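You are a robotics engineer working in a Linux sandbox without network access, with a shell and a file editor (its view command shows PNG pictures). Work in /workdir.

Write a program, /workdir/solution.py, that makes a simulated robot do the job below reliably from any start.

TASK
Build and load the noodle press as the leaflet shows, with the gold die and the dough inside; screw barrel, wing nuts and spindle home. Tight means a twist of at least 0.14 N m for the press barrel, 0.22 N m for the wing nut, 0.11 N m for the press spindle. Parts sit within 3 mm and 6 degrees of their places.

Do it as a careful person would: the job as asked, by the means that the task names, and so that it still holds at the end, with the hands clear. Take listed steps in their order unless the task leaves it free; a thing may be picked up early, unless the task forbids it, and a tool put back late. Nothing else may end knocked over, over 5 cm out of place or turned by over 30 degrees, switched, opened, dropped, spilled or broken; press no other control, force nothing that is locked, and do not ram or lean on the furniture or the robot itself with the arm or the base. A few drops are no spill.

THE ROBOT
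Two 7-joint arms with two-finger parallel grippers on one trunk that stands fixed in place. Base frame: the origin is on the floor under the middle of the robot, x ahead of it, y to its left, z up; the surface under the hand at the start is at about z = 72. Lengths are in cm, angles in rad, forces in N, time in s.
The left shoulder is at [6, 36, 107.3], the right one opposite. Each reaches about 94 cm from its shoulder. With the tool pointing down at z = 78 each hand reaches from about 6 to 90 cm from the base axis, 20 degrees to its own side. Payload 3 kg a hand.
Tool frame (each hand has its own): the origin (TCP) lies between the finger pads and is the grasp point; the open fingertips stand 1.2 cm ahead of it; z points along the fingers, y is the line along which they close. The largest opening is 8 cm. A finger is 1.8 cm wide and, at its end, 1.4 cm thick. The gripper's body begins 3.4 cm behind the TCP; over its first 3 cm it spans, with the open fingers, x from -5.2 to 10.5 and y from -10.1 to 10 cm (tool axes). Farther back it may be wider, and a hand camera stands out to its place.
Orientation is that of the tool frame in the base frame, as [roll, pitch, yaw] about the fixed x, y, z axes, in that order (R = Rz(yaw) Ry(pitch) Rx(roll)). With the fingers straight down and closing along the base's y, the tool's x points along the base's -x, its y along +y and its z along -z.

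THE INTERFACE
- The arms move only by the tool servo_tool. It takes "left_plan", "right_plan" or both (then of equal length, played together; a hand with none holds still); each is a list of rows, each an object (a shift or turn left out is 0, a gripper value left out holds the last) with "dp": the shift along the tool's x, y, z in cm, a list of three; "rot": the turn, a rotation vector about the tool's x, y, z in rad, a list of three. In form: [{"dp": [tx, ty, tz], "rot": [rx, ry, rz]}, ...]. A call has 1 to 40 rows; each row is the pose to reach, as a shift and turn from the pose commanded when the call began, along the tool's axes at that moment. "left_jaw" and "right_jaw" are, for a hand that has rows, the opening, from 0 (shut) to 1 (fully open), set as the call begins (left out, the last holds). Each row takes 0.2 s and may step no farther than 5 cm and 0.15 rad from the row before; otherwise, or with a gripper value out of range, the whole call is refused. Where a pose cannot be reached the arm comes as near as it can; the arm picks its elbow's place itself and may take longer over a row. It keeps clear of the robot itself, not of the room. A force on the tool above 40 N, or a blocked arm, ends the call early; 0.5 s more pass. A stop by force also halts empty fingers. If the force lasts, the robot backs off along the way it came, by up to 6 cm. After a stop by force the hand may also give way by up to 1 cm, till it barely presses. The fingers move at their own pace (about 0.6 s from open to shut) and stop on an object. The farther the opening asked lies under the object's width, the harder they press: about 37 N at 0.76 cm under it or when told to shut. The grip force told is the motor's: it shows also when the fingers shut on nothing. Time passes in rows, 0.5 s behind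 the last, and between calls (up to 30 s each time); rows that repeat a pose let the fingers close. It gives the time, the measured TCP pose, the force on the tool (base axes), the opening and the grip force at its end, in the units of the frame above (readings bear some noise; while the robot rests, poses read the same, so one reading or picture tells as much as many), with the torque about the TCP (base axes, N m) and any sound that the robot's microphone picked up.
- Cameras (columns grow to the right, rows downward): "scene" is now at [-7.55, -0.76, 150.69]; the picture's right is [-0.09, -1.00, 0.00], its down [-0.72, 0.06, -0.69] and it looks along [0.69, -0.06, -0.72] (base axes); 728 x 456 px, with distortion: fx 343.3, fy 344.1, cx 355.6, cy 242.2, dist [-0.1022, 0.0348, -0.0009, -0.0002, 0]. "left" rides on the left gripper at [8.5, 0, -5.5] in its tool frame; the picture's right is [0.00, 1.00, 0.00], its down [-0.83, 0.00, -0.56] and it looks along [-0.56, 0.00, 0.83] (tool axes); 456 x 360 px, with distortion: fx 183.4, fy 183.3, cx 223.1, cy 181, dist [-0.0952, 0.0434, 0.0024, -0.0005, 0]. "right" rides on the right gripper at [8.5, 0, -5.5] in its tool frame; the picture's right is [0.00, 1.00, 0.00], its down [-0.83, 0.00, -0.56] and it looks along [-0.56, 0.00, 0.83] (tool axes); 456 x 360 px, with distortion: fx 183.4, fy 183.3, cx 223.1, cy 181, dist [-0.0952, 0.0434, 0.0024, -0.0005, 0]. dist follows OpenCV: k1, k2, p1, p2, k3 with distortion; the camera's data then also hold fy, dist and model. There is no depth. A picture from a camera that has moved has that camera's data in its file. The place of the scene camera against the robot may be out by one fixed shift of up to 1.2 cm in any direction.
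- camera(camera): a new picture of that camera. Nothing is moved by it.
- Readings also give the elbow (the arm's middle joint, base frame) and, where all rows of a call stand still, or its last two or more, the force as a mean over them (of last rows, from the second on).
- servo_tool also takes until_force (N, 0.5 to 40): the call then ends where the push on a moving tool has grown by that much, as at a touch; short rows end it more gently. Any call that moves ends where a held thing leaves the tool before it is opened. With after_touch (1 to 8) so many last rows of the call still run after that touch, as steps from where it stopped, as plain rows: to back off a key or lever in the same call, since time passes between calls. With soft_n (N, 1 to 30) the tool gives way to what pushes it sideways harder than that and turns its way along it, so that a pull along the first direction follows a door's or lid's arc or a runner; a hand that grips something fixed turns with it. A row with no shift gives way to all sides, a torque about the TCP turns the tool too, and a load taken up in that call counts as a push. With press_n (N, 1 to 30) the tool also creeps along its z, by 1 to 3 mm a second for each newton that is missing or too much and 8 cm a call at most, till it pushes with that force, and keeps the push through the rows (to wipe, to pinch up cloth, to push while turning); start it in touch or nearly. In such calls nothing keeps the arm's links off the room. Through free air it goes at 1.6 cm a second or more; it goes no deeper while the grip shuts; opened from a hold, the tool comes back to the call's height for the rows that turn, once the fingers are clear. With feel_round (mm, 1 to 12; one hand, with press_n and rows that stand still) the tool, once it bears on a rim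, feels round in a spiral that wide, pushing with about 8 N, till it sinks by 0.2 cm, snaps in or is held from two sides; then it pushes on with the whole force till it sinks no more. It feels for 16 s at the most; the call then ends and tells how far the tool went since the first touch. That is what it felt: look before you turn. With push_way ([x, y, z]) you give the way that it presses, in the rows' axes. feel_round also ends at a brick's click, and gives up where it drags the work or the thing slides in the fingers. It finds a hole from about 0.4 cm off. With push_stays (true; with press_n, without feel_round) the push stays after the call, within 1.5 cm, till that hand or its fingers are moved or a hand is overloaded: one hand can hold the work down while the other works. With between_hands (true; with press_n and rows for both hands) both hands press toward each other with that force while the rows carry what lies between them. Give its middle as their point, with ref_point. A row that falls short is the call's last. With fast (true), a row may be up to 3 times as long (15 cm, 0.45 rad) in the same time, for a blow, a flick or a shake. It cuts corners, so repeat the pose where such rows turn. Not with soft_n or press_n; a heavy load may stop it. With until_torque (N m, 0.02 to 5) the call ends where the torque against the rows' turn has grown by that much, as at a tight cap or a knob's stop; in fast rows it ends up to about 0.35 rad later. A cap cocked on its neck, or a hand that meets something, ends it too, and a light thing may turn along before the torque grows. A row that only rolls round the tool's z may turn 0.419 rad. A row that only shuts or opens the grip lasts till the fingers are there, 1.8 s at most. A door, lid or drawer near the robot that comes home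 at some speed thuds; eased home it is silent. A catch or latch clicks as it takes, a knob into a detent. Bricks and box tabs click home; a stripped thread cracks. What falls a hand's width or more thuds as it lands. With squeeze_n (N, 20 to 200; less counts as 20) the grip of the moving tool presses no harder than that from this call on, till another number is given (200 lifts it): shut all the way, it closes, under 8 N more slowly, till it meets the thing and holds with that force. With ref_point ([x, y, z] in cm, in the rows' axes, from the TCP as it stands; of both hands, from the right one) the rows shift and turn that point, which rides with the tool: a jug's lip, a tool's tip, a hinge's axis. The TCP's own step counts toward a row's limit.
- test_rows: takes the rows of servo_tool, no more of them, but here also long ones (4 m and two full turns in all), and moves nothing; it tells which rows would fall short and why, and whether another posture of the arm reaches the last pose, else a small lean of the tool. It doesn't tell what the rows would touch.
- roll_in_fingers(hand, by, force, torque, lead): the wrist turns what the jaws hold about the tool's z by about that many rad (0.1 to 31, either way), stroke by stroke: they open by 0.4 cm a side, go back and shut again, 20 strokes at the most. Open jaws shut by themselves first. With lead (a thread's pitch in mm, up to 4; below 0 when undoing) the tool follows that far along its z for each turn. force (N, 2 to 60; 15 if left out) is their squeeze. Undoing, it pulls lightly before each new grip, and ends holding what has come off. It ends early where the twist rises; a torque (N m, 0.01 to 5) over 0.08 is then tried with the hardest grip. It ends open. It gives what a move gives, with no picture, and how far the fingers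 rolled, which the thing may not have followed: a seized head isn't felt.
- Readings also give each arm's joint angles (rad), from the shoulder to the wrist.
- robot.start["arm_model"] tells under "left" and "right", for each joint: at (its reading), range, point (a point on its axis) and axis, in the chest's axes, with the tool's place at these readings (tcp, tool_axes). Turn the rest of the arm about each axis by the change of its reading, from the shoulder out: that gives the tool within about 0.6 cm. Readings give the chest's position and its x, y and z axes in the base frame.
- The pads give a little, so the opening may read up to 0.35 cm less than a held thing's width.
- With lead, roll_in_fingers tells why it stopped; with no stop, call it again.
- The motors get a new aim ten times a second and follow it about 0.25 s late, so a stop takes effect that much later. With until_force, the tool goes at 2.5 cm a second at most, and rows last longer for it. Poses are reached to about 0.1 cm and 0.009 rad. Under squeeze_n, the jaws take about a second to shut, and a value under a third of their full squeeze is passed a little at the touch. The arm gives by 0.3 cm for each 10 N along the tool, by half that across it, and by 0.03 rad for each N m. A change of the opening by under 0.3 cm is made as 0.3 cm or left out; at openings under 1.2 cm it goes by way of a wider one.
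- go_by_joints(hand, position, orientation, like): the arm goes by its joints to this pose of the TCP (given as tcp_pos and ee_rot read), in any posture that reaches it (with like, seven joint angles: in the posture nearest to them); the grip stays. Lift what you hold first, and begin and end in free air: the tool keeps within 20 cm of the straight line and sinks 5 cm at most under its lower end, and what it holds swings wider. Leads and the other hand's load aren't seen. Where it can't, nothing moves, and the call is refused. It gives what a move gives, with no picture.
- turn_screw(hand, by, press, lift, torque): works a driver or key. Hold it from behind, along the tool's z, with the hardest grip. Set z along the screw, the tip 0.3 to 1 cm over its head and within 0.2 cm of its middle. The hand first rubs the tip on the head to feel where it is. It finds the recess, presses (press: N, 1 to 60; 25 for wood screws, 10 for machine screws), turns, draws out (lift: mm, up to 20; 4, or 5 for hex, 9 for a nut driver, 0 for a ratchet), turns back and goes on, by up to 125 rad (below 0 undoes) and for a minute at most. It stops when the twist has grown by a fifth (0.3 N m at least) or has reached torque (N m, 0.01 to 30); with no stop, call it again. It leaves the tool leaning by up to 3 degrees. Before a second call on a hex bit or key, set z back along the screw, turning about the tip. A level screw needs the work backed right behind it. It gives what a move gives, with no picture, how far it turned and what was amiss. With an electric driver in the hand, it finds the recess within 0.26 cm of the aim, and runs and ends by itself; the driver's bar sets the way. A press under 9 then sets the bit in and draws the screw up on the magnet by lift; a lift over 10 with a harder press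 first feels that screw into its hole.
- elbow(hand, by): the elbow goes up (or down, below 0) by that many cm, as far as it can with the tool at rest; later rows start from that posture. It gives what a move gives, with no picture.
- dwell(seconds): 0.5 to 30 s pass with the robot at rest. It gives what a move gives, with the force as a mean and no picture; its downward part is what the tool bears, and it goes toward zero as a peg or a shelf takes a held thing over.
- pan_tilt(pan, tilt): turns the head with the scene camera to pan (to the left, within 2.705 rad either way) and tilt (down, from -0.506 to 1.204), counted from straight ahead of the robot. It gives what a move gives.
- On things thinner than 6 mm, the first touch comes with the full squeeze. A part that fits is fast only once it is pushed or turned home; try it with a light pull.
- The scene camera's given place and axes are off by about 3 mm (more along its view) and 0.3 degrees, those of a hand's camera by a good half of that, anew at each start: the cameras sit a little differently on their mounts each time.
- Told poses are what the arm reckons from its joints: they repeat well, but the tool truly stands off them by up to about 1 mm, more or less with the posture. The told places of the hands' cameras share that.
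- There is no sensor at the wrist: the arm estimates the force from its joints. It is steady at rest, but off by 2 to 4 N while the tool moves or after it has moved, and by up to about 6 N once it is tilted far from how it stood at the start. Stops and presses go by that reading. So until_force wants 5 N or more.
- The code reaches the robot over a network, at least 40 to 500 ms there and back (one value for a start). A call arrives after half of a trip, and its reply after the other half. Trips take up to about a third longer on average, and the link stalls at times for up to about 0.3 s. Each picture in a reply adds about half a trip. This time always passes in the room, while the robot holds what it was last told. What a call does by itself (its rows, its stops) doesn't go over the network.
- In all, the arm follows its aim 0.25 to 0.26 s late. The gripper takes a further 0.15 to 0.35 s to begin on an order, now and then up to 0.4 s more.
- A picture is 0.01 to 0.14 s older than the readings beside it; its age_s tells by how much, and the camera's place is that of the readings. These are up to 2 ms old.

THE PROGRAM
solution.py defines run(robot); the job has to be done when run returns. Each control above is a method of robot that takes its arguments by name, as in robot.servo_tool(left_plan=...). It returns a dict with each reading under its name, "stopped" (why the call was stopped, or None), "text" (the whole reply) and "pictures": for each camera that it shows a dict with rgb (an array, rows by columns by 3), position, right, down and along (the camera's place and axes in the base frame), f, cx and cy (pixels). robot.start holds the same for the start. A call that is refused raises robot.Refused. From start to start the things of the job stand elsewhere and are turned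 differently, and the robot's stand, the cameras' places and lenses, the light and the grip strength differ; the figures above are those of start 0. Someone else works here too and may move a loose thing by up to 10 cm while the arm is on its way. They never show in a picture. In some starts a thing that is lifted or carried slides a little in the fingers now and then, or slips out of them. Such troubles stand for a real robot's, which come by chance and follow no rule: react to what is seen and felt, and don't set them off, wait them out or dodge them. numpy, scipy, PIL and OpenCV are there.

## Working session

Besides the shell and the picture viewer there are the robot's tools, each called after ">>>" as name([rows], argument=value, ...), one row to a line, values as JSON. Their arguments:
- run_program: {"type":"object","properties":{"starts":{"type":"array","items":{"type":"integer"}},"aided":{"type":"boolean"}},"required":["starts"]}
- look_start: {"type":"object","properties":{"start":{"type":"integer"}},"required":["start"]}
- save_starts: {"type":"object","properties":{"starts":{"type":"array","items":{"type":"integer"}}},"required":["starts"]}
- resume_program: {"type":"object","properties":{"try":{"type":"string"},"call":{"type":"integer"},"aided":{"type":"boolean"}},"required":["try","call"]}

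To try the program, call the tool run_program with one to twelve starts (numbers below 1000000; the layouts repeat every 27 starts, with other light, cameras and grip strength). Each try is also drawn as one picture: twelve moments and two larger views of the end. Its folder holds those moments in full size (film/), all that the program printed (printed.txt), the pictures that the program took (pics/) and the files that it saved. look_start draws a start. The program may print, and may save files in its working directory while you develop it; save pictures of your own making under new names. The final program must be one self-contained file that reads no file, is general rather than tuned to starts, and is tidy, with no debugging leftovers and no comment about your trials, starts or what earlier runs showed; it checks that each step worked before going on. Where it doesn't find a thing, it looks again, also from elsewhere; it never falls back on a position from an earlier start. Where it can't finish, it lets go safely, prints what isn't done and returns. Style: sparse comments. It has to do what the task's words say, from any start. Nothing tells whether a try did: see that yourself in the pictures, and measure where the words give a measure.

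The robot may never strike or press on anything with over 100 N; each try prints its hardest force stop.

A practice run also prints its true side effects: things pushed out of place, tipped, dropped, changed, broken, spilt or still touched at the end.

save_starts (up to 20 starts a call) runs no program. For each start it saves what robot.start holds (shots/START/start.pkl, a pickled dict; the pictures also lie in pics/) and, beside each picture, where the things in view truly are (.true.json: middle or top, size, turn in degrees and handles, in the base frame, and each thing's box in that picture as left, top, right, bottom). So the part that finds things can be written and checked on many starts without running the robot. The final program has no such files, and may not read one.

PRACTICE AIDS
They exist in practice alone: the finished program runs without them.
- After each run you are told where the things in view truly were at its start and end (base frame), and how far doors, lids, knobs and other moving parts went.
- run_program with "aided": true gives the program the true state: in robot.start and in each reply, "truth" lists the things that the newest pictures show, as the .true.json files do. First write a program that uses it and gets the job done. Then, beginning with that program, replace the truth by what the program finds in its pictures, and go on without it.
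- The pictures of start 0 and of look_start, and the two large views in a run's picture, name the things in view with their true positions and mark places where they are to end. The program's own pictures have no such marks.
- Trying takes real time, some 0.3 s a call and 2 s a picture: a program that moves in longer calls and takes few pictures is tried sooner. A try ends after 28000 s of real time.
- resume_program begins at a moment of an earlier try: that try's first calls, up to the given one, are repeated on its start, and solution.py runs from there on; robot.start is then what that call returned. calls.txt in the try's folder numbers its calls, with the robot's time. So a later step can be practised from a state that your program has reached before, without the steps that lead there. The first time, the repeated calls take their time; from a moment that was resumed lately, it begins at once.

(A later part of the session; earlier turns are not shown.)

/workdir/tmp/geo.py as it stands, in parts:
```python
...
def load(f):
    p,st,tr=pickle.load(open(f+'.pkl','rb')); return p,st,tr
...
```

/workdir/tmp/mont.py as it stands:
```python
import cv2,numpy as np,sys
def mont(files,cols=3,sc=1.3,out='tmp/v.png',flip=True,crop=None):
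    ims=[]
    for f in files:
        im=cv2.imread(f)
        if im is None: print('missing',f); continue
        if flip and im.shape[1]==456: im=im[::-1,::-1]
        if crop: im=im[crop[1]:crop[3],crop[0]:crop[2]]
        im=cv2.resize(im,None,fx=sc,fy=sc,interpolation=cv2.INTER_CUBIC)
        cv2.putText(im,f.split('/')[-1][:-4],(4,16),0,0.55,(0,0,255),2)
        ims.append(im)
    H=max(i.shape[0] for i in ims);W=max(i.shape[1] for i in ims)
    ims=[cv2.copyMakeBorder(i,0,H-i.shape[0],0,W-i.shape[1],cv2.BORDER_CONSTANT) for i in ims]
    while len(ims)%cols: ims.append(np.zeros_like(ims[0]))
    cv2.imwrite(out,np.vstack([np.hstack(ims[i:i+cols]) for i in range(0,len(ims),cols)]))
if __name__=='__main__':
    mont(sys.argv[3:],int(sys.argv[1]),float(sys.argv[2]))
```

```bash
mkdir -p /workdir/src; cd /workdir; cat > src/10_geometry.py <<'E'
"""Builds and loads the noodle press. Lengths in cm, angles in rad, poses as 4 x 4 matrices in the base frame."""
import itertools

import cv2
import numpy as np
from scipy.spatial.transform import Rotation

X, Y, Z = np.eye(3)
DOWN = np.diag([-1.0, 1.0, -1.0])
TABLE = 72.0


class Trouble(Exception):
    """A step did not work this time."""


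# ---------------------------------------------------------------- geometry

def turn(vector):
    vector = np.asarray(vector, float)
    return Rotation.from_rotvec(vector.reshape(-1, 3)).as_matrix().reshape(vector.shape[:-1] + (3, 3))


def rotvec(R):
    return Rotation.from_matrix(R[..., :3, :3]).as_rotvec()


def pose(p=(0, 0, 0), R=np.eye(3)):
    p, R = np.asarray(p, float), np.asarray(R, float)
    T = np.zeros(np.broadcast_shapes(p.shape[:-1], R.shape[:-2]) + (4, 4))
    T[..., :3, :3], T[..., :3, 3], T[..., 3, 3] = R, p, 1
    return T


def inv(T):
    return np.linalg.inv(T)


def carry(T, points):
    return points @ np.swapaxes(T[..., :3, :3], -1, -2) + T[..., None, :3, 3]


def shifted(T, by):
    return pose(T[..., :3, 3] + by, T[..., :3, :3])


def spin(angle):
    return pose(R=turn(np.multiply.outer(angle, Z)))


def dot(a, b):
    return np.sum(a * b, -1)


def norm(v):
    return np.linalg.norm(v, axis=-1)


def unit(v):
    return v / np.maximum(norm(v), 1e-9)[..., None]


def across(v, axis):
    return v - dot(v, axis)[..., None] * axis


def level(angle):
    return np.stack([np.cos(angle), np.sin(angle), np.zeros_like(angle, float)], -1)


def wrap(angle, period=2 * np.pi):
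    return (angle + period / 2) % period - period / 2


def swing(a, b):
    """Rotation vector of the shortest turn from direction a to direction b."""
    axis = np.cross(a, b)
    axis = np.where(norm(axis)[..., None] > 1e-6, axis, np.cross(a, [0.6, 0.8, 0]))
    return unit(axis) * np.arccos(np.clip(dot(a, b), -1, 1))[..., None]


def heading(T):
    return np.arctan2(T[..., 1, 0], T[..., 0, 0])


def tool(p, yaw, lean=(0, 0, 0)):
    return pose(p, turn(lean) @ turn(np.multiply.outer(yaw, Z)) @ DOWN)


E
cat > src/20_shapes.py <<'E'
# ---------------------------------------------------------------- shapes of the kit

class Solid:
    """A convex prism along its frame's z; a round one may taper."""

    def __init__(self, outline, z0, z1, frame=pose(), taper=1.0, is_round=False):
        outline = np.asarray(outline, float)
        low = np.c_[outline * taper, np.full(len(outline), z0)]
        high = np.c_[outline, np.full(len(outline), z1)]
        sides = unit(np.cross(np.roll(high, -1, 0) - high, high - low))
        edges = []
        for i in range(len(outline)):
            j = (i + 1) % len(outline)
            edges += [(high[i], high[j], sides[i], Z, True), (low[i], low[j], sides[i], -Z, True),
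                      (low[j], high[j], sides[i], sides[j], not is_round)]
        self.edges = [(*carry(frame, np.array(e[:2])), frame[:3, :3] @ e[2], frame[:3, :3] @ e[3], e[4]) for e in edges]
        self.normals = np.vstack([sides, Z, -Z]) @ frame[:3, :3].T
        self.offsets = dot(self.normals, carry(frame, np.vstack([high, high[0], low[0]])))
        self.corners = carry(frame, np.vstack([low, high]))
        lo, hi = high.min(0) - [0, 0, z1 - z0], high.max(0)
        self.to_local, self.half, self.is_round = inv(frame @ pose((lo + hi) / 2)), (hi - lo) / 2, is_round

    def distance(self, points):
        q = np.abs(carry(self.to_local, points))
        q = np.c_[np.hypot(q[:, 0], q[:, 1]), q[:, 2]] - self.half[1:] if self.is_round else q - self.half
        return norm(np.maximum(q, 0)) + np.minimum(q.max(1), 0)

    def hides(self, points, eye):
        gap = points @ self.normals.T - self.offsets + 0.03
        rate = (eye - points) @ self.normals.T
        t = -gap / np.where(np.abs(rate) < 1e-9, 1e-9, rate)
        return np.where(rate < -1e-9, t, 0).max(1).clip(0) < np.where(rate < -1e-9, 1, t).min(1)


def ring(r, n=24):
    return r * level(np.arange(n) * 2 * np.pi / n)[:, :2]


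def disc(r, z0, z1, x=0.0, y=0.0, r0=None):
    return Solid(ring(r * 1.005), z0, z1, pose([x, y, 0]), (r0 or r) / r, True)


def slab(sx, sy, z0, z1, x=0.0, y=0.0):
    return Solid(np.array([[1, 1], [-1, 1], [-1, -1], [1, -1]]) * [sx / 2, sy / 2], z0, z1, pose([x, y, 0]))


def mouth(r, z, x=0.0, y=0.0, facing=1):
    """The edge of a hole in a flat face."""
    points = np.c_[ring(r * 1.015, 12) + [x, y], np.full(12, z)]
    return [(a, b, facing * Z, facing * Z, True) for a, b in zip(points, np.roll(points, -1, 0))]


class Shape:
    def __init__(self, solids, mouths=(), spacing=0.4):
        self.solids = solids
        rows = []
        for a, b, n1, n2, sharp in sum([s.edges for s in solids] + list(mouths), []):
            count = max(1, round(norm(b - a) / spacing))
            for k in range(count):
                rows.append([*(a + (b - a) * (k + 0.5) / count), *unit(b - a), *n1, *n2, sharp, norm(b - a) / count])
        rows = np.array(rows)
        self.points, self.tangents, self.faces1, self.faces2 = (rows[:, i:i + 3] for i in (0, 3, 6, 9))
        self.sharp, self.lengths = rows[:, 12] > 0, rows[:, 13]
        self.corners = np.vstack([s.corners for s in solids])
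        self.radius = norm(self.corners).max()
        chosen, gap = [], np.full(len(rows), 9.0)
        while gap.max() > 1.0:
            chosen.append(self.points[gap.argmax()])
            gap = np.minimum(gap, norm(self.points - chosen[-1]))
        self.hull = np.array(chosen)


def wing(side):
    outline = np.array([(0.7, 0.25), (1.05, 0.3), (1.9, 1.1), (1.9, 2.1), (1.2, 2.1), (0.7, 1.1)]) - [0, 1.05]
    return Solid(outline, -0.2, 0.2, spin(np.pi * (side < 0)) @ pose(R=turn(X * np.pi / 2)))


def holes(r, z, xs):
    return [mouth(r, facing * z if facing > 0 else -z, x, facing=facing) for x in xs for facing in (1, -1)]


POST = 7.0
SHAPES = {
    'board': Shape([slab(64, 30, -0.6, 0)], spacing=2),
    'rails': Shape([slab(0.9, 16, 0, 1.2, x) for x in (-4.5, 4.5)], spacing=1),
    'block': Shape([slab(5, 5, 0, 2.8)], [mouth(0.68, 2.8)]),
    'stand': Shape([slab(20, 11, 0, 1.2)] + [disc(r, z0, z1, x) for x in (-POST, POST) for r, z0, z1 in
                                            ((0.95, 1.2, 6.6), (0.65, 6.6, 15.6), (0.4, 15.6, 18.3))],
                   [mouth(2.4, 1.2)], spacing=0.6),
    'cup': Shape([disc(2.8, -1.8, 1.8, r0=2.2)], [mouth(2.55, 1.8)]),
    'bridge': Shape([slab(17.6, 5.8, -0.8, 0.2), disc(2.15, 0.2, 0.8)],
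                    [mouth(1.85, 0.8), mouth(1.35, -0.8, facing=-1)]
                    + [mouth(0.73, z, x, facing=f) for x in (-POST, POST) for z, f in ((0.2, 1), (-0.8, -1))], spacing=0.6),
    'die': Shape([disc(1.8, -0.5, 0.5)]),
    'ribbon die': Shape([disc(1.8, -0.5, 0.5)]),
    'barrel': Shape([disc(2.65, -2.9, -1.9), disc(2.0, -1.9, 2.9)], [mouth(1.7, 2.9), mouth(2.2, -2.9, facing=-1)]),
    'dough': Shape([disc(1.4, -1.6, 1.6)]),
    'piston': Shape([disc(1.6, -1.5, -0.5), disc(0.84, -0.5, 1.5)]),
    'yoke': Shape([slab(17.6, 3, -0.6, 0.6)], holes(0.5, 0.6, (-POST, POST)) + holes(0.55, 0.6, [0]), spacing=0.6),
    'nut': Shape([disc(0.85, -1.05, 0.05), wing(1), wing(-1)],
                 [mouth(0.43, 0.05), mouth(0.43, -1.05, facing=-1)], spacing=0.3),
    'spindle': Shape([disc(2.05, 1.55, 3.15), disc(0.5, -3.15, 1.55)]),
}


class Thing:
    def __init__(self, kind, T):
        self.kind, self.shape, self.T = kind, SHAPES[kind], T

    @property
    def p(self):
        return self.T[:3, 3]

    @property
    def up(self):
        """The vertical in the thing's own axes."""
        return self.T[2, :3]


def clearance(balls, things):
    """The least gap between each set of balls (x, y, z, r) and the things."""
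    flat = balls.reshape(-1, 4)
    gaps = np.full(len(flat), 3.0)
    for thing in things:
        corners = carry(thing.T, thing.shape.corners)
        near = np.flatnonzero(flat[:, 2] - flat[:, 3] < corners[:, 2].max() + 3)
        outside = np.maximum(corners.min(0) - flat[near, :3], flat[near, :3] - corners.max(0)).max(1)
        near = near[outside < flat[near, 3] + 3]
        if len(near):
            local = carry(inv(thing.T), flat[near, :3])
            for solid in thing.shape.solids:
                gaps[near] = np.minimum(gaps[near], solid.distance(local) - flat[near, 3])
    return gaps.reshape(balls.shape[:-1]).min(-1)


E
cat > src/30_body.py <<'E'
# ---------------------------------------------------------------- the arm's reach and bulk

SIDES = {'right': 1, 'left': -1}
UPPER_ARM, FOREARM, WRIST_OFFSET, WRIST_BACK = 32.66, 39.28, 8.8, 20.7
ROLL_RANGE = (-3.45, 1.9)
TIP = 1.25
PALM = np.array([(0, y, z, r) for y in np.linspace(-8.3, 8.3, 9) for z, r in ((-5.3, 2.0), (-8.0, 2.3))]
                + [(x, y, -4.3, 0.9) for x in (-1, 1) for y in (-9.2, 9.2)]
                + [(-3.7, 0, -6, 2), (9.4, 0, -6.2, 1.9), (3.5, 0, -8.8, 1), (5.3, 0, -8, 1), (7.1, 0, -7.2, 1)]
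                + [(0, 0, z, 4.6) for z in (-13, -16.5, -20.5, -25)] + [(0, y, -12.7, 2.6) for y in (-6.5, 6.5)])
FINGER = np.array([(x, y, z, 0.45) for x in (-0.45, 0.45) for y in (0.45, 0.95) for z in (0.8, 0.0)]
                  + [(0, 1.1, -1.2, 0.95), (0, 1.6, -2.5, 1.05)])
TIPS = np.array([(x, y, TIP, 0) for x in (-0.9, 0.9) for y in (0, 1.4)])


def paired(balls, opening):
    """Both fingers' balls at each opening."""
    one = balls + np.multiply.outer(np.asarray(opening) / 2, [0, 1, 0, 0])[..., None, :]
    return np.concatenate([one, one * [1, -1, 1, 1]], -2)


def placed(T, balls):
    centres = carry(T, balls[..., :3])
    return np.concatenate([centres, np.broadcast_to(balls[..., 3:], centres.shape[:-1] + (1,))], -1)


def posture(hand, T):
    """For tool poses: the reach to spare, the last joint's angle and the balls of wrist and forearm."""
    side = SIDES[hand]
    shoulder = np.array([6, -36 * side, 107.3])
    x, z = T[..., :3, 0], T[..., :3, 2]
    joint = T[..., :3, 3] - WRIST_BACK * z
    back = unit(across(shoulder - joint, z))
    for settled in (False, True):
        wrist = joint + WRIST_OFFSET * back
        span, line = norm(wrist - shoulder), unit(wrist - shoulder)
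        bend = np.arccos(np.clip((span ** 2 + FOREARM ** 2 - UPPER_ARM ** 2) / (2 * span * FOREARM), -1, 1)) + 0.21
        forearm = np.cos(bend)[..., None] * line - np.sin(bend)[..., None] * unit(across(Z, line))
        if not settled:
            back = -unit(across(forearm + line, z))
    in_plane = np.hypot(dot(line, back), dot(line, z))
    pitch = np.arctan2(-dot(line, back), dot(line, z)) - np.arccos(np.clip(np.cos(bend) / in_plane, -1, 1))
    roll = wrap(side * np.arctan2(dot(np.cross(back, x), z), dot(back, x)) + 0.785) - 0.785
    spare = np.minimum.reduce([UPPER_ARM + FOREARM - 0.15 - span, 10 * (pitch + 0.45),
                               10 * (roll - ROLL_RANGE[0]), 10 * (ROLL_RANGE[1] - roll)])
    inner = side * np.cross(z, back)
    links = [(wrist - b * back + i * inner - f * forearm, r) for b, i, f, r in (
        (4.4, 0, 0, 5.0), (0, 0, 0, 5.4), (0, 4, 0, 5.6), (0, 8, 0, 5.2), (0, 8.5, 6, 3.6), (0, 8.5, 11, 3.4),
        (0, 6, 17, 4.4), (0, 0, 23, 6.2), (0, 0, 31, 6.2))]
    balls = np.stack([np.concatenate([c, np.full(c.shape[:-1] + (1,), r)], -1) for c, r in links], -2)
    return spare, roll, balls


E
cat > tmp/lib.py <<'E'
import glob,json,sys,pickle
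for _f in sorted(glob.glob('/workdir/src/[0-8]*.py')):
    exec(compile(open(_f).read(),_f,'exec'))
NAMES={'press bridge':'bridge','round-hole die':'die','ribbon die':'ribbon die','noodle cup':'cup','noodle dough roll':'dough','piston':'piston','press yoke':'yoke','press barrel':'barrel','wing nut':'nut','press spindle':'spindle','press stand':'stand','noodle press kit board':'board'}
def truth_of(s):
    out=[]
    for f in glob.glob(f'/workdir/shots/{s}/pics/000_*.true.json'):
        T=json.load(open(f)); T=T['things'] if isinstance(T,dict) else T
        for t in T:
            if t['name'] in NAMES and not any(o['name']==t['name'] and np.allclose(o['centre'],t['centre'],atol=0.3) for o in out): out.append(t)
    return out
def from_truth(L,y0=None):
    st=[t for t in L if t['name']=='noodle press kit board']
    y0=st[0]['centre'][1] if st else -3.0 if y0 is None else y0
    q=spin(-np.pi/2)[:3,:3]
    W=[Thing('board',pose([73,y0,72.6],q)),Thing('rails',pose([78,y0+21.5,72.6],q)),Thing('block',pose([82,y0-26,72.6],q))]
    if not any(t['name']=='press stand' for t in L): W.append(Thing('stand',pose([77.5,y0,72.6],q)))
    for t in L:
        k=NAMES.get(t['name']); c=np.array(t['centre'],float); yaw=np.radians(t['yaw']); tl=np.radians(t['tilt'])
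        if k in (None,'board'): continue
        R=turn(Z*yaw)
        if k=='stand': c[2]=72.6
        elif t['tilt']>45:
            R=R@turn(X*tl)
            if k=='nut' and t['tilt']==90 and t['foot_top_z'][1]-t['foot_top_z'][0]>2.5: R=R@turn(Z*0.35)
        elif t['tilt']>0:
            if k in('yoke','bridge'): R=R@turn(Y*tl) if t['tilt']<10 or k=='bridge' and 0 else R@turn(X*tl)
            else:
                d=np.array([(c[0]-73)/15,(c[1]-y0)/32]); o=np.zeros(3); i=np.abs(d).argmax(); o[i]=np.sign(d[i])
                R=turn(np.cross(Z,o)*tl)@R
        W.append(Thing(k,pose(c,R)))
    return W
E
cat > tmp/reach.py <<'E'
import sys; sys.path.insert(0,'/workdir/tmp')
from lib import *
import time
for s in range(27):
    W=from_truth(truth_of(s))
    for th in W:
        if th.kind in('board','rails','block','stand','ribbon die') or th.p[0]<84: continue
        if th.kind=='bridge': continue
        top=carry(th.T,th.shape.corners)[:,2].max()
        az,t,fl,back=[a.ravel() for a in np.meshgrid(np.radians(np.arange(-90,91,7.5)),np.radians([0,15,22,30,37,45,52]),[0,np.pi],[0,0.5,1.0],indexing='ij')]
        T=tool(np.zeros(3),az+fl,np.cross(-Z,level(az))*t[:,None])
        c=th.p.copy()
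        if th.kind=='spindle': c=(th.T@[0,0,1.0,1])[:3]
        sup=72.6 if 58<c[0]<88 else 72
        T[:,:3,3]=c-level(az)*back[:,None]
        T[:,2,3]=np.maximum(top-1.0,sup+0.1+TIP*np.cos(t)+0.9*np.sin(t))
        res=[]
        for h in SIDES:
            sp,roll,B=posture(h,T)
            allb=np.concatenate([placed(T,PALM),B],1)
            g=np.minimum(clearance(allb,[o for o in W if o is not th]),(allb[...,2]-allb[...,3]).min(1)-72)
            for bk in (0,0.5,1.0):
                ok=(sp>0)&(back==bk)
                if ok.any():
                    i=np.where(ok,g,-99).argmax(); res.append((round(g[i],1),h[0],bk,round(np.degrees(az[i])),round(np.degrees(t[i])),int(fl[i]>0),round(sp[i],1)))
        best=[max([r for r in res if r[2]==bk],default=None) for bk in (0,0.5,1.0)]
        if best[0] is None or best[0][0]<1.5: print(s,th.kind,th.p,*[tuple(map(str,b)) and ' '.join(map(str,b))+' |' if b else 'None |' for b in best])
E
python3 tmp/reach.py
```

```text
0 die [87.2 12.5 73.1] 0.5 l 0 -7 22 1 1.0 | 0.3 l 0.5 -7 22 1 1.5 | 0.9 l 1.0 -15 15 0 0.4 |
1 nut [88.9  6.3 72.8] None | -0.6 l 0.5 -15 37 1 0.1 | -1.0 l 1.0 -15 37 1 0.6 |
2 nut [86.9 -9.3 73.4] -0.5 r 0 38 22 0 0.1 | -0.3 r 0.5 38 22 0 0.5 | -0.7 r 1.0 30 22 0 1.2 |
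4 barrel [ 89.  -11.6  75.4] -0.2 r 0 -15 30 0 0.3 | 0.1 r 0.5 -15 30 0 0.7 | -0.0 r 1.0 -7 22 0 0.2 |
4 nut [87.3 -4.2 73.4] -0.8 r 0 7 37 1 0.4 | -0.8 r 0.5 7 30 1 0.0 | -0.8 r 1.0 7 30 1 0.5 |
5 die [87.3 13.6 73.1] 1.0 l 0 15 22 0 0.4 | 1.9 l 0.5 -15 15 0 0.1 | 1.9 l 1.0 7 15 0 0.2 |
5 cup [ 88.7 -12.7  74.3] -0.3 r 0 38 37 0 1.8 | -0.6 r 0.5 38 37 0 2.2 | -0.6 r 1.0 38 30 0 1.9 |
7 nut [89.7 -9.3 72.8] -0.6 r 0 0 45 1 0.0 | -0.6 r 0.5 0 45 1 0.4 | -0.4 r 1.0 -7 37 1 0.1 |
8 yoke [89.7 13.7 72.9] 0.3 l 0 -7 30 1 0.2 | 0.3 l 0.5 -7 30 1 0.7 | 0.3 l 1.0 -7 30 1 1.2 |
11 die [86.9  3.6 73.1] -1.0 l 0 -30 37 0 0.6 | -0.9 l 0.5 -30 30 0 0.3 | -0.9 l 1.0 -30 30 0 0.8 |
13 die [89.2 15.  72.8] 1.2 l 0 15 30 1 0.2 | 1.2 l 0.5 22 30 1 0.1 | 1.6 l 1.0 7 22 1 0.2 |
15 spindle [87.9 -8.8 74.5] -0.2 r 0 30 30 0 1.5 | -0.0 r 0.5 30 22 0 0.6 | 0.1 r 1.0 30 22 0 1.0 |
19 nut [89.8 12.4 72.8] -0.6 l 0 -22 37 1 0.5 | 0.2 l 0.5 -22 30 1 0.3 | 0.2 l 1.0 -15 30 1 0.8 |
19 nut [ 86.7 -11.6  73.4] 0.2 r 0 22 22 1 1.2 | 0.4 r 0.5 75 52 1 0.1 | 0.4 r 1.0 75 45 1 0.2 |
21 spindle [87.2 -7.1 74.5] -1.0 r 0 -7 52 1 2.6 | -0.5 r 0.5 -15 22 0 0.0 | -0.8 r 1.0 45 22 0 1.0 |
24 nut [86.1 -7.9 73.4] 0.5 r 0 0 22 0 0.4 | 0.1 r 0.5 0 22 0 0.8 | -0.4 r 1.0 0 22 0 1.3 |
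26 dough [ 87.6 -10.9  74.2] -0.8 r 0 -7 30 0 1.2 | -0.5 r 0.5 -7 30 0 1.6 | -0.3 r 1.0 -15 22 0 0.3 |
```

```bash
cd /workdir; cat > tmp/reach.py <<'E'
import sys; sys.path.insert(0,'/workdir/tmp')
from lib import *
import time
for s in range(27):
    W=from_truth(truth_of(s))
    for th in W:
        if th.kind in('board','rails','block','stand','ribbon die') or th.p[0]<84: continue
        if th.kind=='bridge': continue
        top=carry(th.T,th.shape.corners)[:,2].max()
        az,t,fl,back=[a.ravel() for a in np.meshgrid(np.radians(np.arange(-80,81,2.5)),np.radians(np.arange(12,56,2.5)),[0,np.pi],[0,0.6],indexing='ij')]
        T=tool(np.zeros(3),az+fl,np.cross(-Z,level(az))*t[:,None])
        c=th.p.copy()
        if th.kind=='spindle': c=(th.T@[0,0,1.0,1])[:3]
        sup=72.6 if 58<c[0]<88 else 72
        T[:,:3,3]=c-level(az)*back[:,None]
        T[:,2,3]=np.maximum(top-1.0,sup+0.1+TIP*np.cos(t)+0.9*np.sin(t))
        res=[]
        for h in SIDES:
            sp,roll,B=posture(h,T); ok=np.flatnonzero(sp>0)
            if not len(ok): continue
            allb=np.concatenate([placed(T[ok],PALM),B[ok]],1)
            G=np.minimum(clearance(allb[:,:,None],[o for o in W if o is not th]),(allb[...,2]-allb[...,3])-72); g=G.min(1)
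            i=g.argmax(); j=ok[i]; bi=G[i].argmin()
            who=min(W,key=lambda o:clearance(allb[i,bi][None,None],[o])[0] if o is not th else 9).kind
            res.append((round(g[i],1),h[0],back[j],round(np.degrees(az[j])),round(np.degrees(t[j])),int(fl[j]>0),round(sp[j],1),'ball',PALM[bi] if bi<len(PALM) else bi-len(PALM),who))
        best=max(res,key=lambda r:r[0])
        if best[0]<1.2: print(s,th.kind,th.p,' '.join(map(str,best)))
E
python3 tmp/reach.py; python3 tmp/mont.py 4 0.95 runs/005_start0/hand{0,1,2,3,4,5,6,7}.png
```

```text
0 die [87.2 12.5 73.1] 1.1 l 0.0 -12 20 1 0.5 ball 0 stand
1 nut [88.9  6.3 72.8] -0.5 l 0.6 -12 37 1 0.2 ball [  0.    0.  -16.5   4.6] stand
2 nut [86.9 -9.3 73.4] -0.3 r 0.6 35 22 0 0.7 ball 0 stand
4 barrel [ 89.  -11.6  75.4] 0.2 r 0.6 -15 30 0 0.7 ball 0 stand
4 nut [87.3 -4.2 73.4] -0.5 r 0.6 10 30 1 0.1 ball [  0.   -6.5 -12.7   2.6] stand
5 cup [ 88.7 -12.7  74.3] -0.3 r 0.0 38 37 0 1.8 ball 0 stand
7 nut [89.7 -9.3 72.8] -0.3 r 0.6 -5 40 1 0.1 ball [  0.    6.5 -12.7   2.6] stand
8 yoke [89.7 13.7 72.9] 0.7 l 0.6 -2 27 1 0.2 ball [-3.7  0.  -6.   2. ] bridge
11 die [86.9  3.6 73.1] -0.8 l 0.0 -30 34 0 0.4 ball [  0.   -6.5 -12.7   2.6] stand
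15 spindle [87.9 -8.8 74.5] 0.2 r 0.6 32 22 0 0.6 ball 0 stand
19 nut [89.8 12.4 72.8] 0.2 l 0.6 -22 30 1 0.3 ball [-3.7  0.  -6.   2. ] bridge
19 nut [ 86.7 -11.6  73.4] 0.5 r 0.6 75 50 1 0.1 ball [ 1.  -9.2 -4.3  0.9] stand
21 spindle [87.2 -7.1 74.5] -0.4 r 0.6 50 22 0 0.4 ball 0 stand
24 nut [86.1 -7.9 73.4] 0.5 r 0.0 0 22 0 0.4 ball 0 stand
26 dough [ 87.6 -10.9  74.2] -0.3 r 0.0 -5 34 1 1.8 ball [  0.    6.5 -12.7   2.6] stand
```

View /workdir/tmp/v.png

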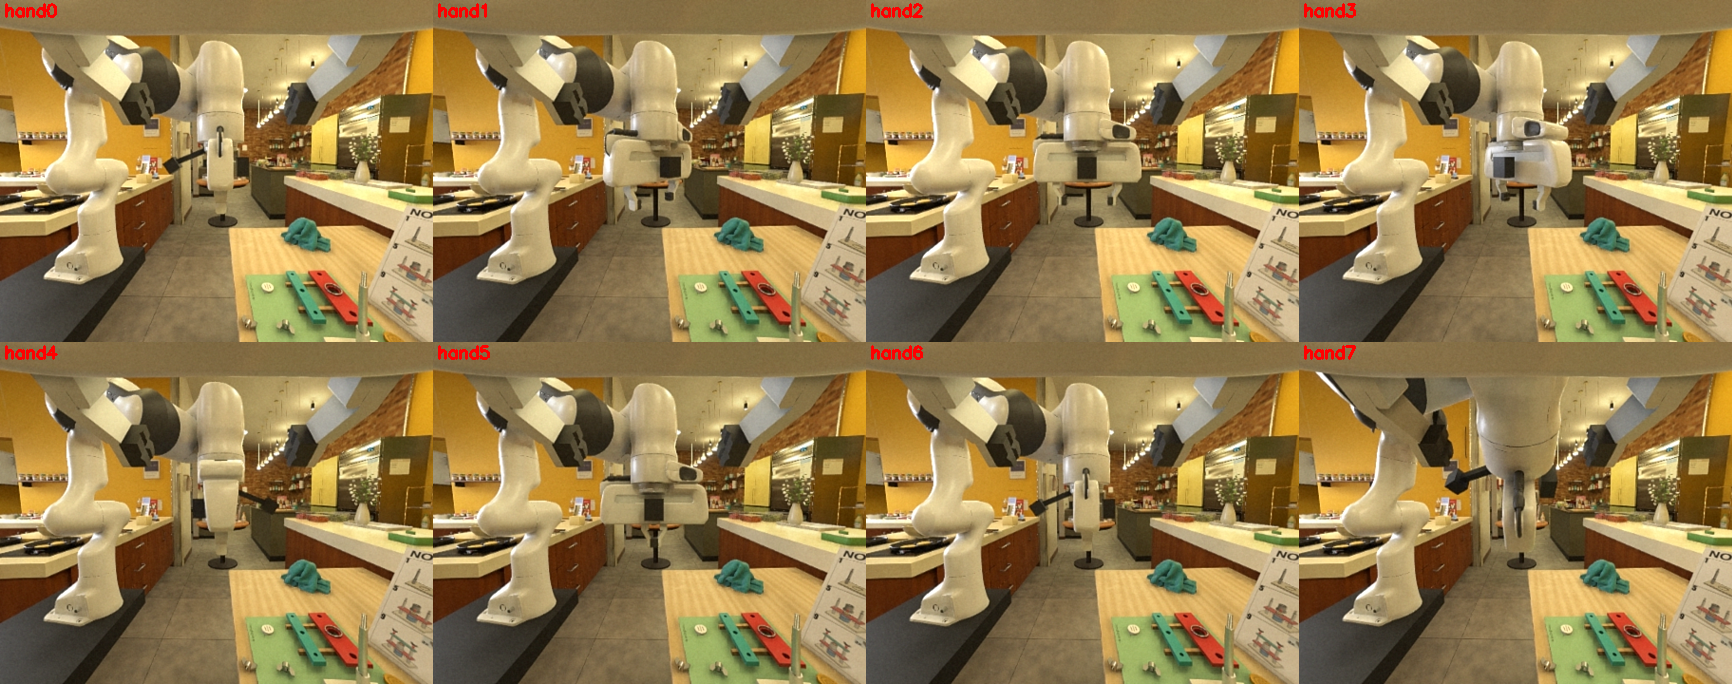

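```bash
cd /workdir; grep -l "truth.*stand" runs/*/printed.txt | head; for f in $(grep -l -i "stand" runs/0{06,07,08,09,1,2}*/solution.py 2>/dev/null); do echo $f; done; sed -n '/^def run/,$p' runs/006_start16/solution.py | head -40; cut -c1-170 runs/006_start16/printed.txt | head -50
```

```text
runs/006_start16/printed.txt
runs/007_start16/printed.txt
runs/008_start16/printed.txt
runs/012_start16/printed.txt
runs/013_start43/printed.txt
runs/014_start43/printed.txt
runs/018_start43/printed.txt
runs/022_start43/printed.txt
runs/024_start43/printed.txt
runs/006_start16/solution.py
runs/007_start16/solution.py
runs/008_start16/solution.py
runs/009_start16/solution.py
runs/012_start16/solution.py
runs/013_start43/solution.py
runs/014_start43/solution.py
runs/018_start43/solution.py
runs/022_start43/solution.py
runs/024_start43/solution.py
def run(robot):
    b=Rb(robot); h='right'
    b.go('left',[50,30,106],down())
    b.go(h,[70,-15,100],down())
    b.go(h,[77.5,-15,95],down(),jaw=0.4)
    for d in (0.1,-0.05,0.05,0.02,0.02,0.02,0.02,-0.1):
        b.last=robot.servo_tool(right_plan=[{'dp':[d,d,0]}]); show(b,h,'small %g'%d)
    b.go(h,[77.5,-15,87.8],down(),step=2)
    b.last=robot.dwell(seconds=1); show(b,h)
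    jaw(b,h,0)
    rel(b,h,[0,0,3],step=0.5)
    b.last=robot.dwell(seconds=1); show(b,h)
    truth(b,'scene','lifted',['stand'])
    rel(b,h,[7,0,0],step=1)
    truth(b,'scene','lifted2',['stand'])
    rel(b,h,[0,0,-3.5],step=0.5,until_force=15)
    jaw(b,h,3)
    rel(b,h,[-2,0,8])
    truth(b,'scene','end',['stand'])
left go [ 50  30 106] err [-0.04  0.02 -0.09] [-0.004 -0.004  0.   ] F [-0.4, -1.5, -0.6] open 8.02 None [] t 2.1
right go [ 70 -15 100] err [ 0.    0.03 -0.02] [ 0.001  0.002 -0.002] F [0.6, -0.6, -1.0] open 8.02 None [] t 4.5
right go [ 77.5 -15.   95. ] err [-0.05 -0.03  0.  ] [-0.001 -0.006 -0.002] F [0.1, -1.4, -1.6] open 3.23 None [] t 6.3
small 0.1 right [77.36, -14.91, 95.01] [3.14, 0.007, 3.14] F [0.1, -1.2, -0.5] T [0.08, -0.23, 0.01] open 3.23 0.0 None t 7.3
small -0.05 right [77.45, -14.94, 94.97] [3.14, 0.005, 3.14] F [-1.0, -0.4, -0.3] T [-0.01, -0.33, 0.08] open 3.23 0.0 None t 8.3
small 0.05 right [77.37, -14.94, 95.05] [3.14, 0.007, 3.14] F [-0.5, -0.4, 0.0] T [0.02, -0.27, 0.13] open 3.23 0.1 None t 9.2
small 0.02 right [77.37, -14.94, 95.05] [3.14, 0.005, 3.14] F [-0.5, -0.5, 0.1] T [0.03, -0.25, 0.11] open 3.23 0.0 None t 10.2
small 0.02 right [77.37, -14.94, 95.05] [3.14, 0.005, 3.14] F [-0.5, -0.4, 0.1] T [0.02, -0.26, 0.09] open 3.23 0.2 None t 11.2
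small 0.02 right [77.37, -14.94, 95.05] [3.14, 0.005, 3.14] F [-0.4, -0.5, 0.2] T [0.03, -0.25, 0.11] open 3.23 0.1 None t 12.2
small 0.02 right [77.27, -14.81, 95.04] [3.14, 0.005, 3.14] F [-0.6, -0.6, -0.4] T [0.04, -0.25, 0.05] open 3.23 0.1 None t 13.2
small -0.1 right [77.4, -14.96, 95.03] [3.14, 0.005, 3.14] F [-0.5, 0.9, -0.2] T [-0.11, -0.12, 0.08] open 3.23 0.0 None t 14.2
right go [ 77.5 -15.   87.8] err [-0.04 -0.04  0.05] [ 0.002  0.003 -0.002] F [-0.7, 0.5, 0.1] open 3.23 None [] t 15.8
 right [77.46, -15.04, 87.85] [3.14, -0.003, 3.14] F [-0.7, 0.4, -0.4] T [-0.08, -0.12, -0.03] open 3.23 0.1 None t 17.6
jaw right [77.47, -14.93, 87.81] [3.138, -0.003, -3.133] F [0.6, 0.7, -0.6] T [0.5, -0.06, 0.21] open 1.29 37.2 None t 19.6
right go [ 77.47 -14.93  90.81] err [ 0.04 -0.09 -0.09] [-0.017 -0.001 -0.003] F [1.0, 0.7, -20.1] open 1.52 None [] t 21.5
 right [77.53, -15.0, 90.76] [-3.138, -0.007, -3.136] F [-0.6, -0.2, -17.5] T [-0.84, -0.15, -0.01] open 1.52 37.3 None t 23.3
  truth lifted press stand [77.6, -9.2, 83.4] -90.0 11
right go [ 84.53 -15.    90.76] err [-0.76 -0.05 -0.01] [ 0.005 -0.007  0.003] F [-3.1, 0.1, -14.1] open 1.48 None [] t 26.1
  truth lifted2 press stand [82.4, -9.2, 83.5] -80.0 10
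right go [ 83.77 -15.05  87.25] err [ 0.2  -0.51  3.  ] [ 0.004 -0.011 -0.002] F [-0.3, 0.1, -17.0] open 1.44 stopped in row 5 (right hand): the force on the tool changed
jaw right [84.19, -15.82, 90.61] [3.138, 0.015, 3.141] F [0.4, -6.9, -6.7] T [0.05, 0.05, -0.19] open 3.12 2.9 None t 30.4
right go [ 82.19 -15.82  98.61] err [-0.14  0.28 -0.35] [-0.     0.004  0.004] F [0.6, -2.0, -1.0] open 3.04 None [] t 31.7
  truth end press stand [83.2, -10.9, 81.7] -79.0 0
```

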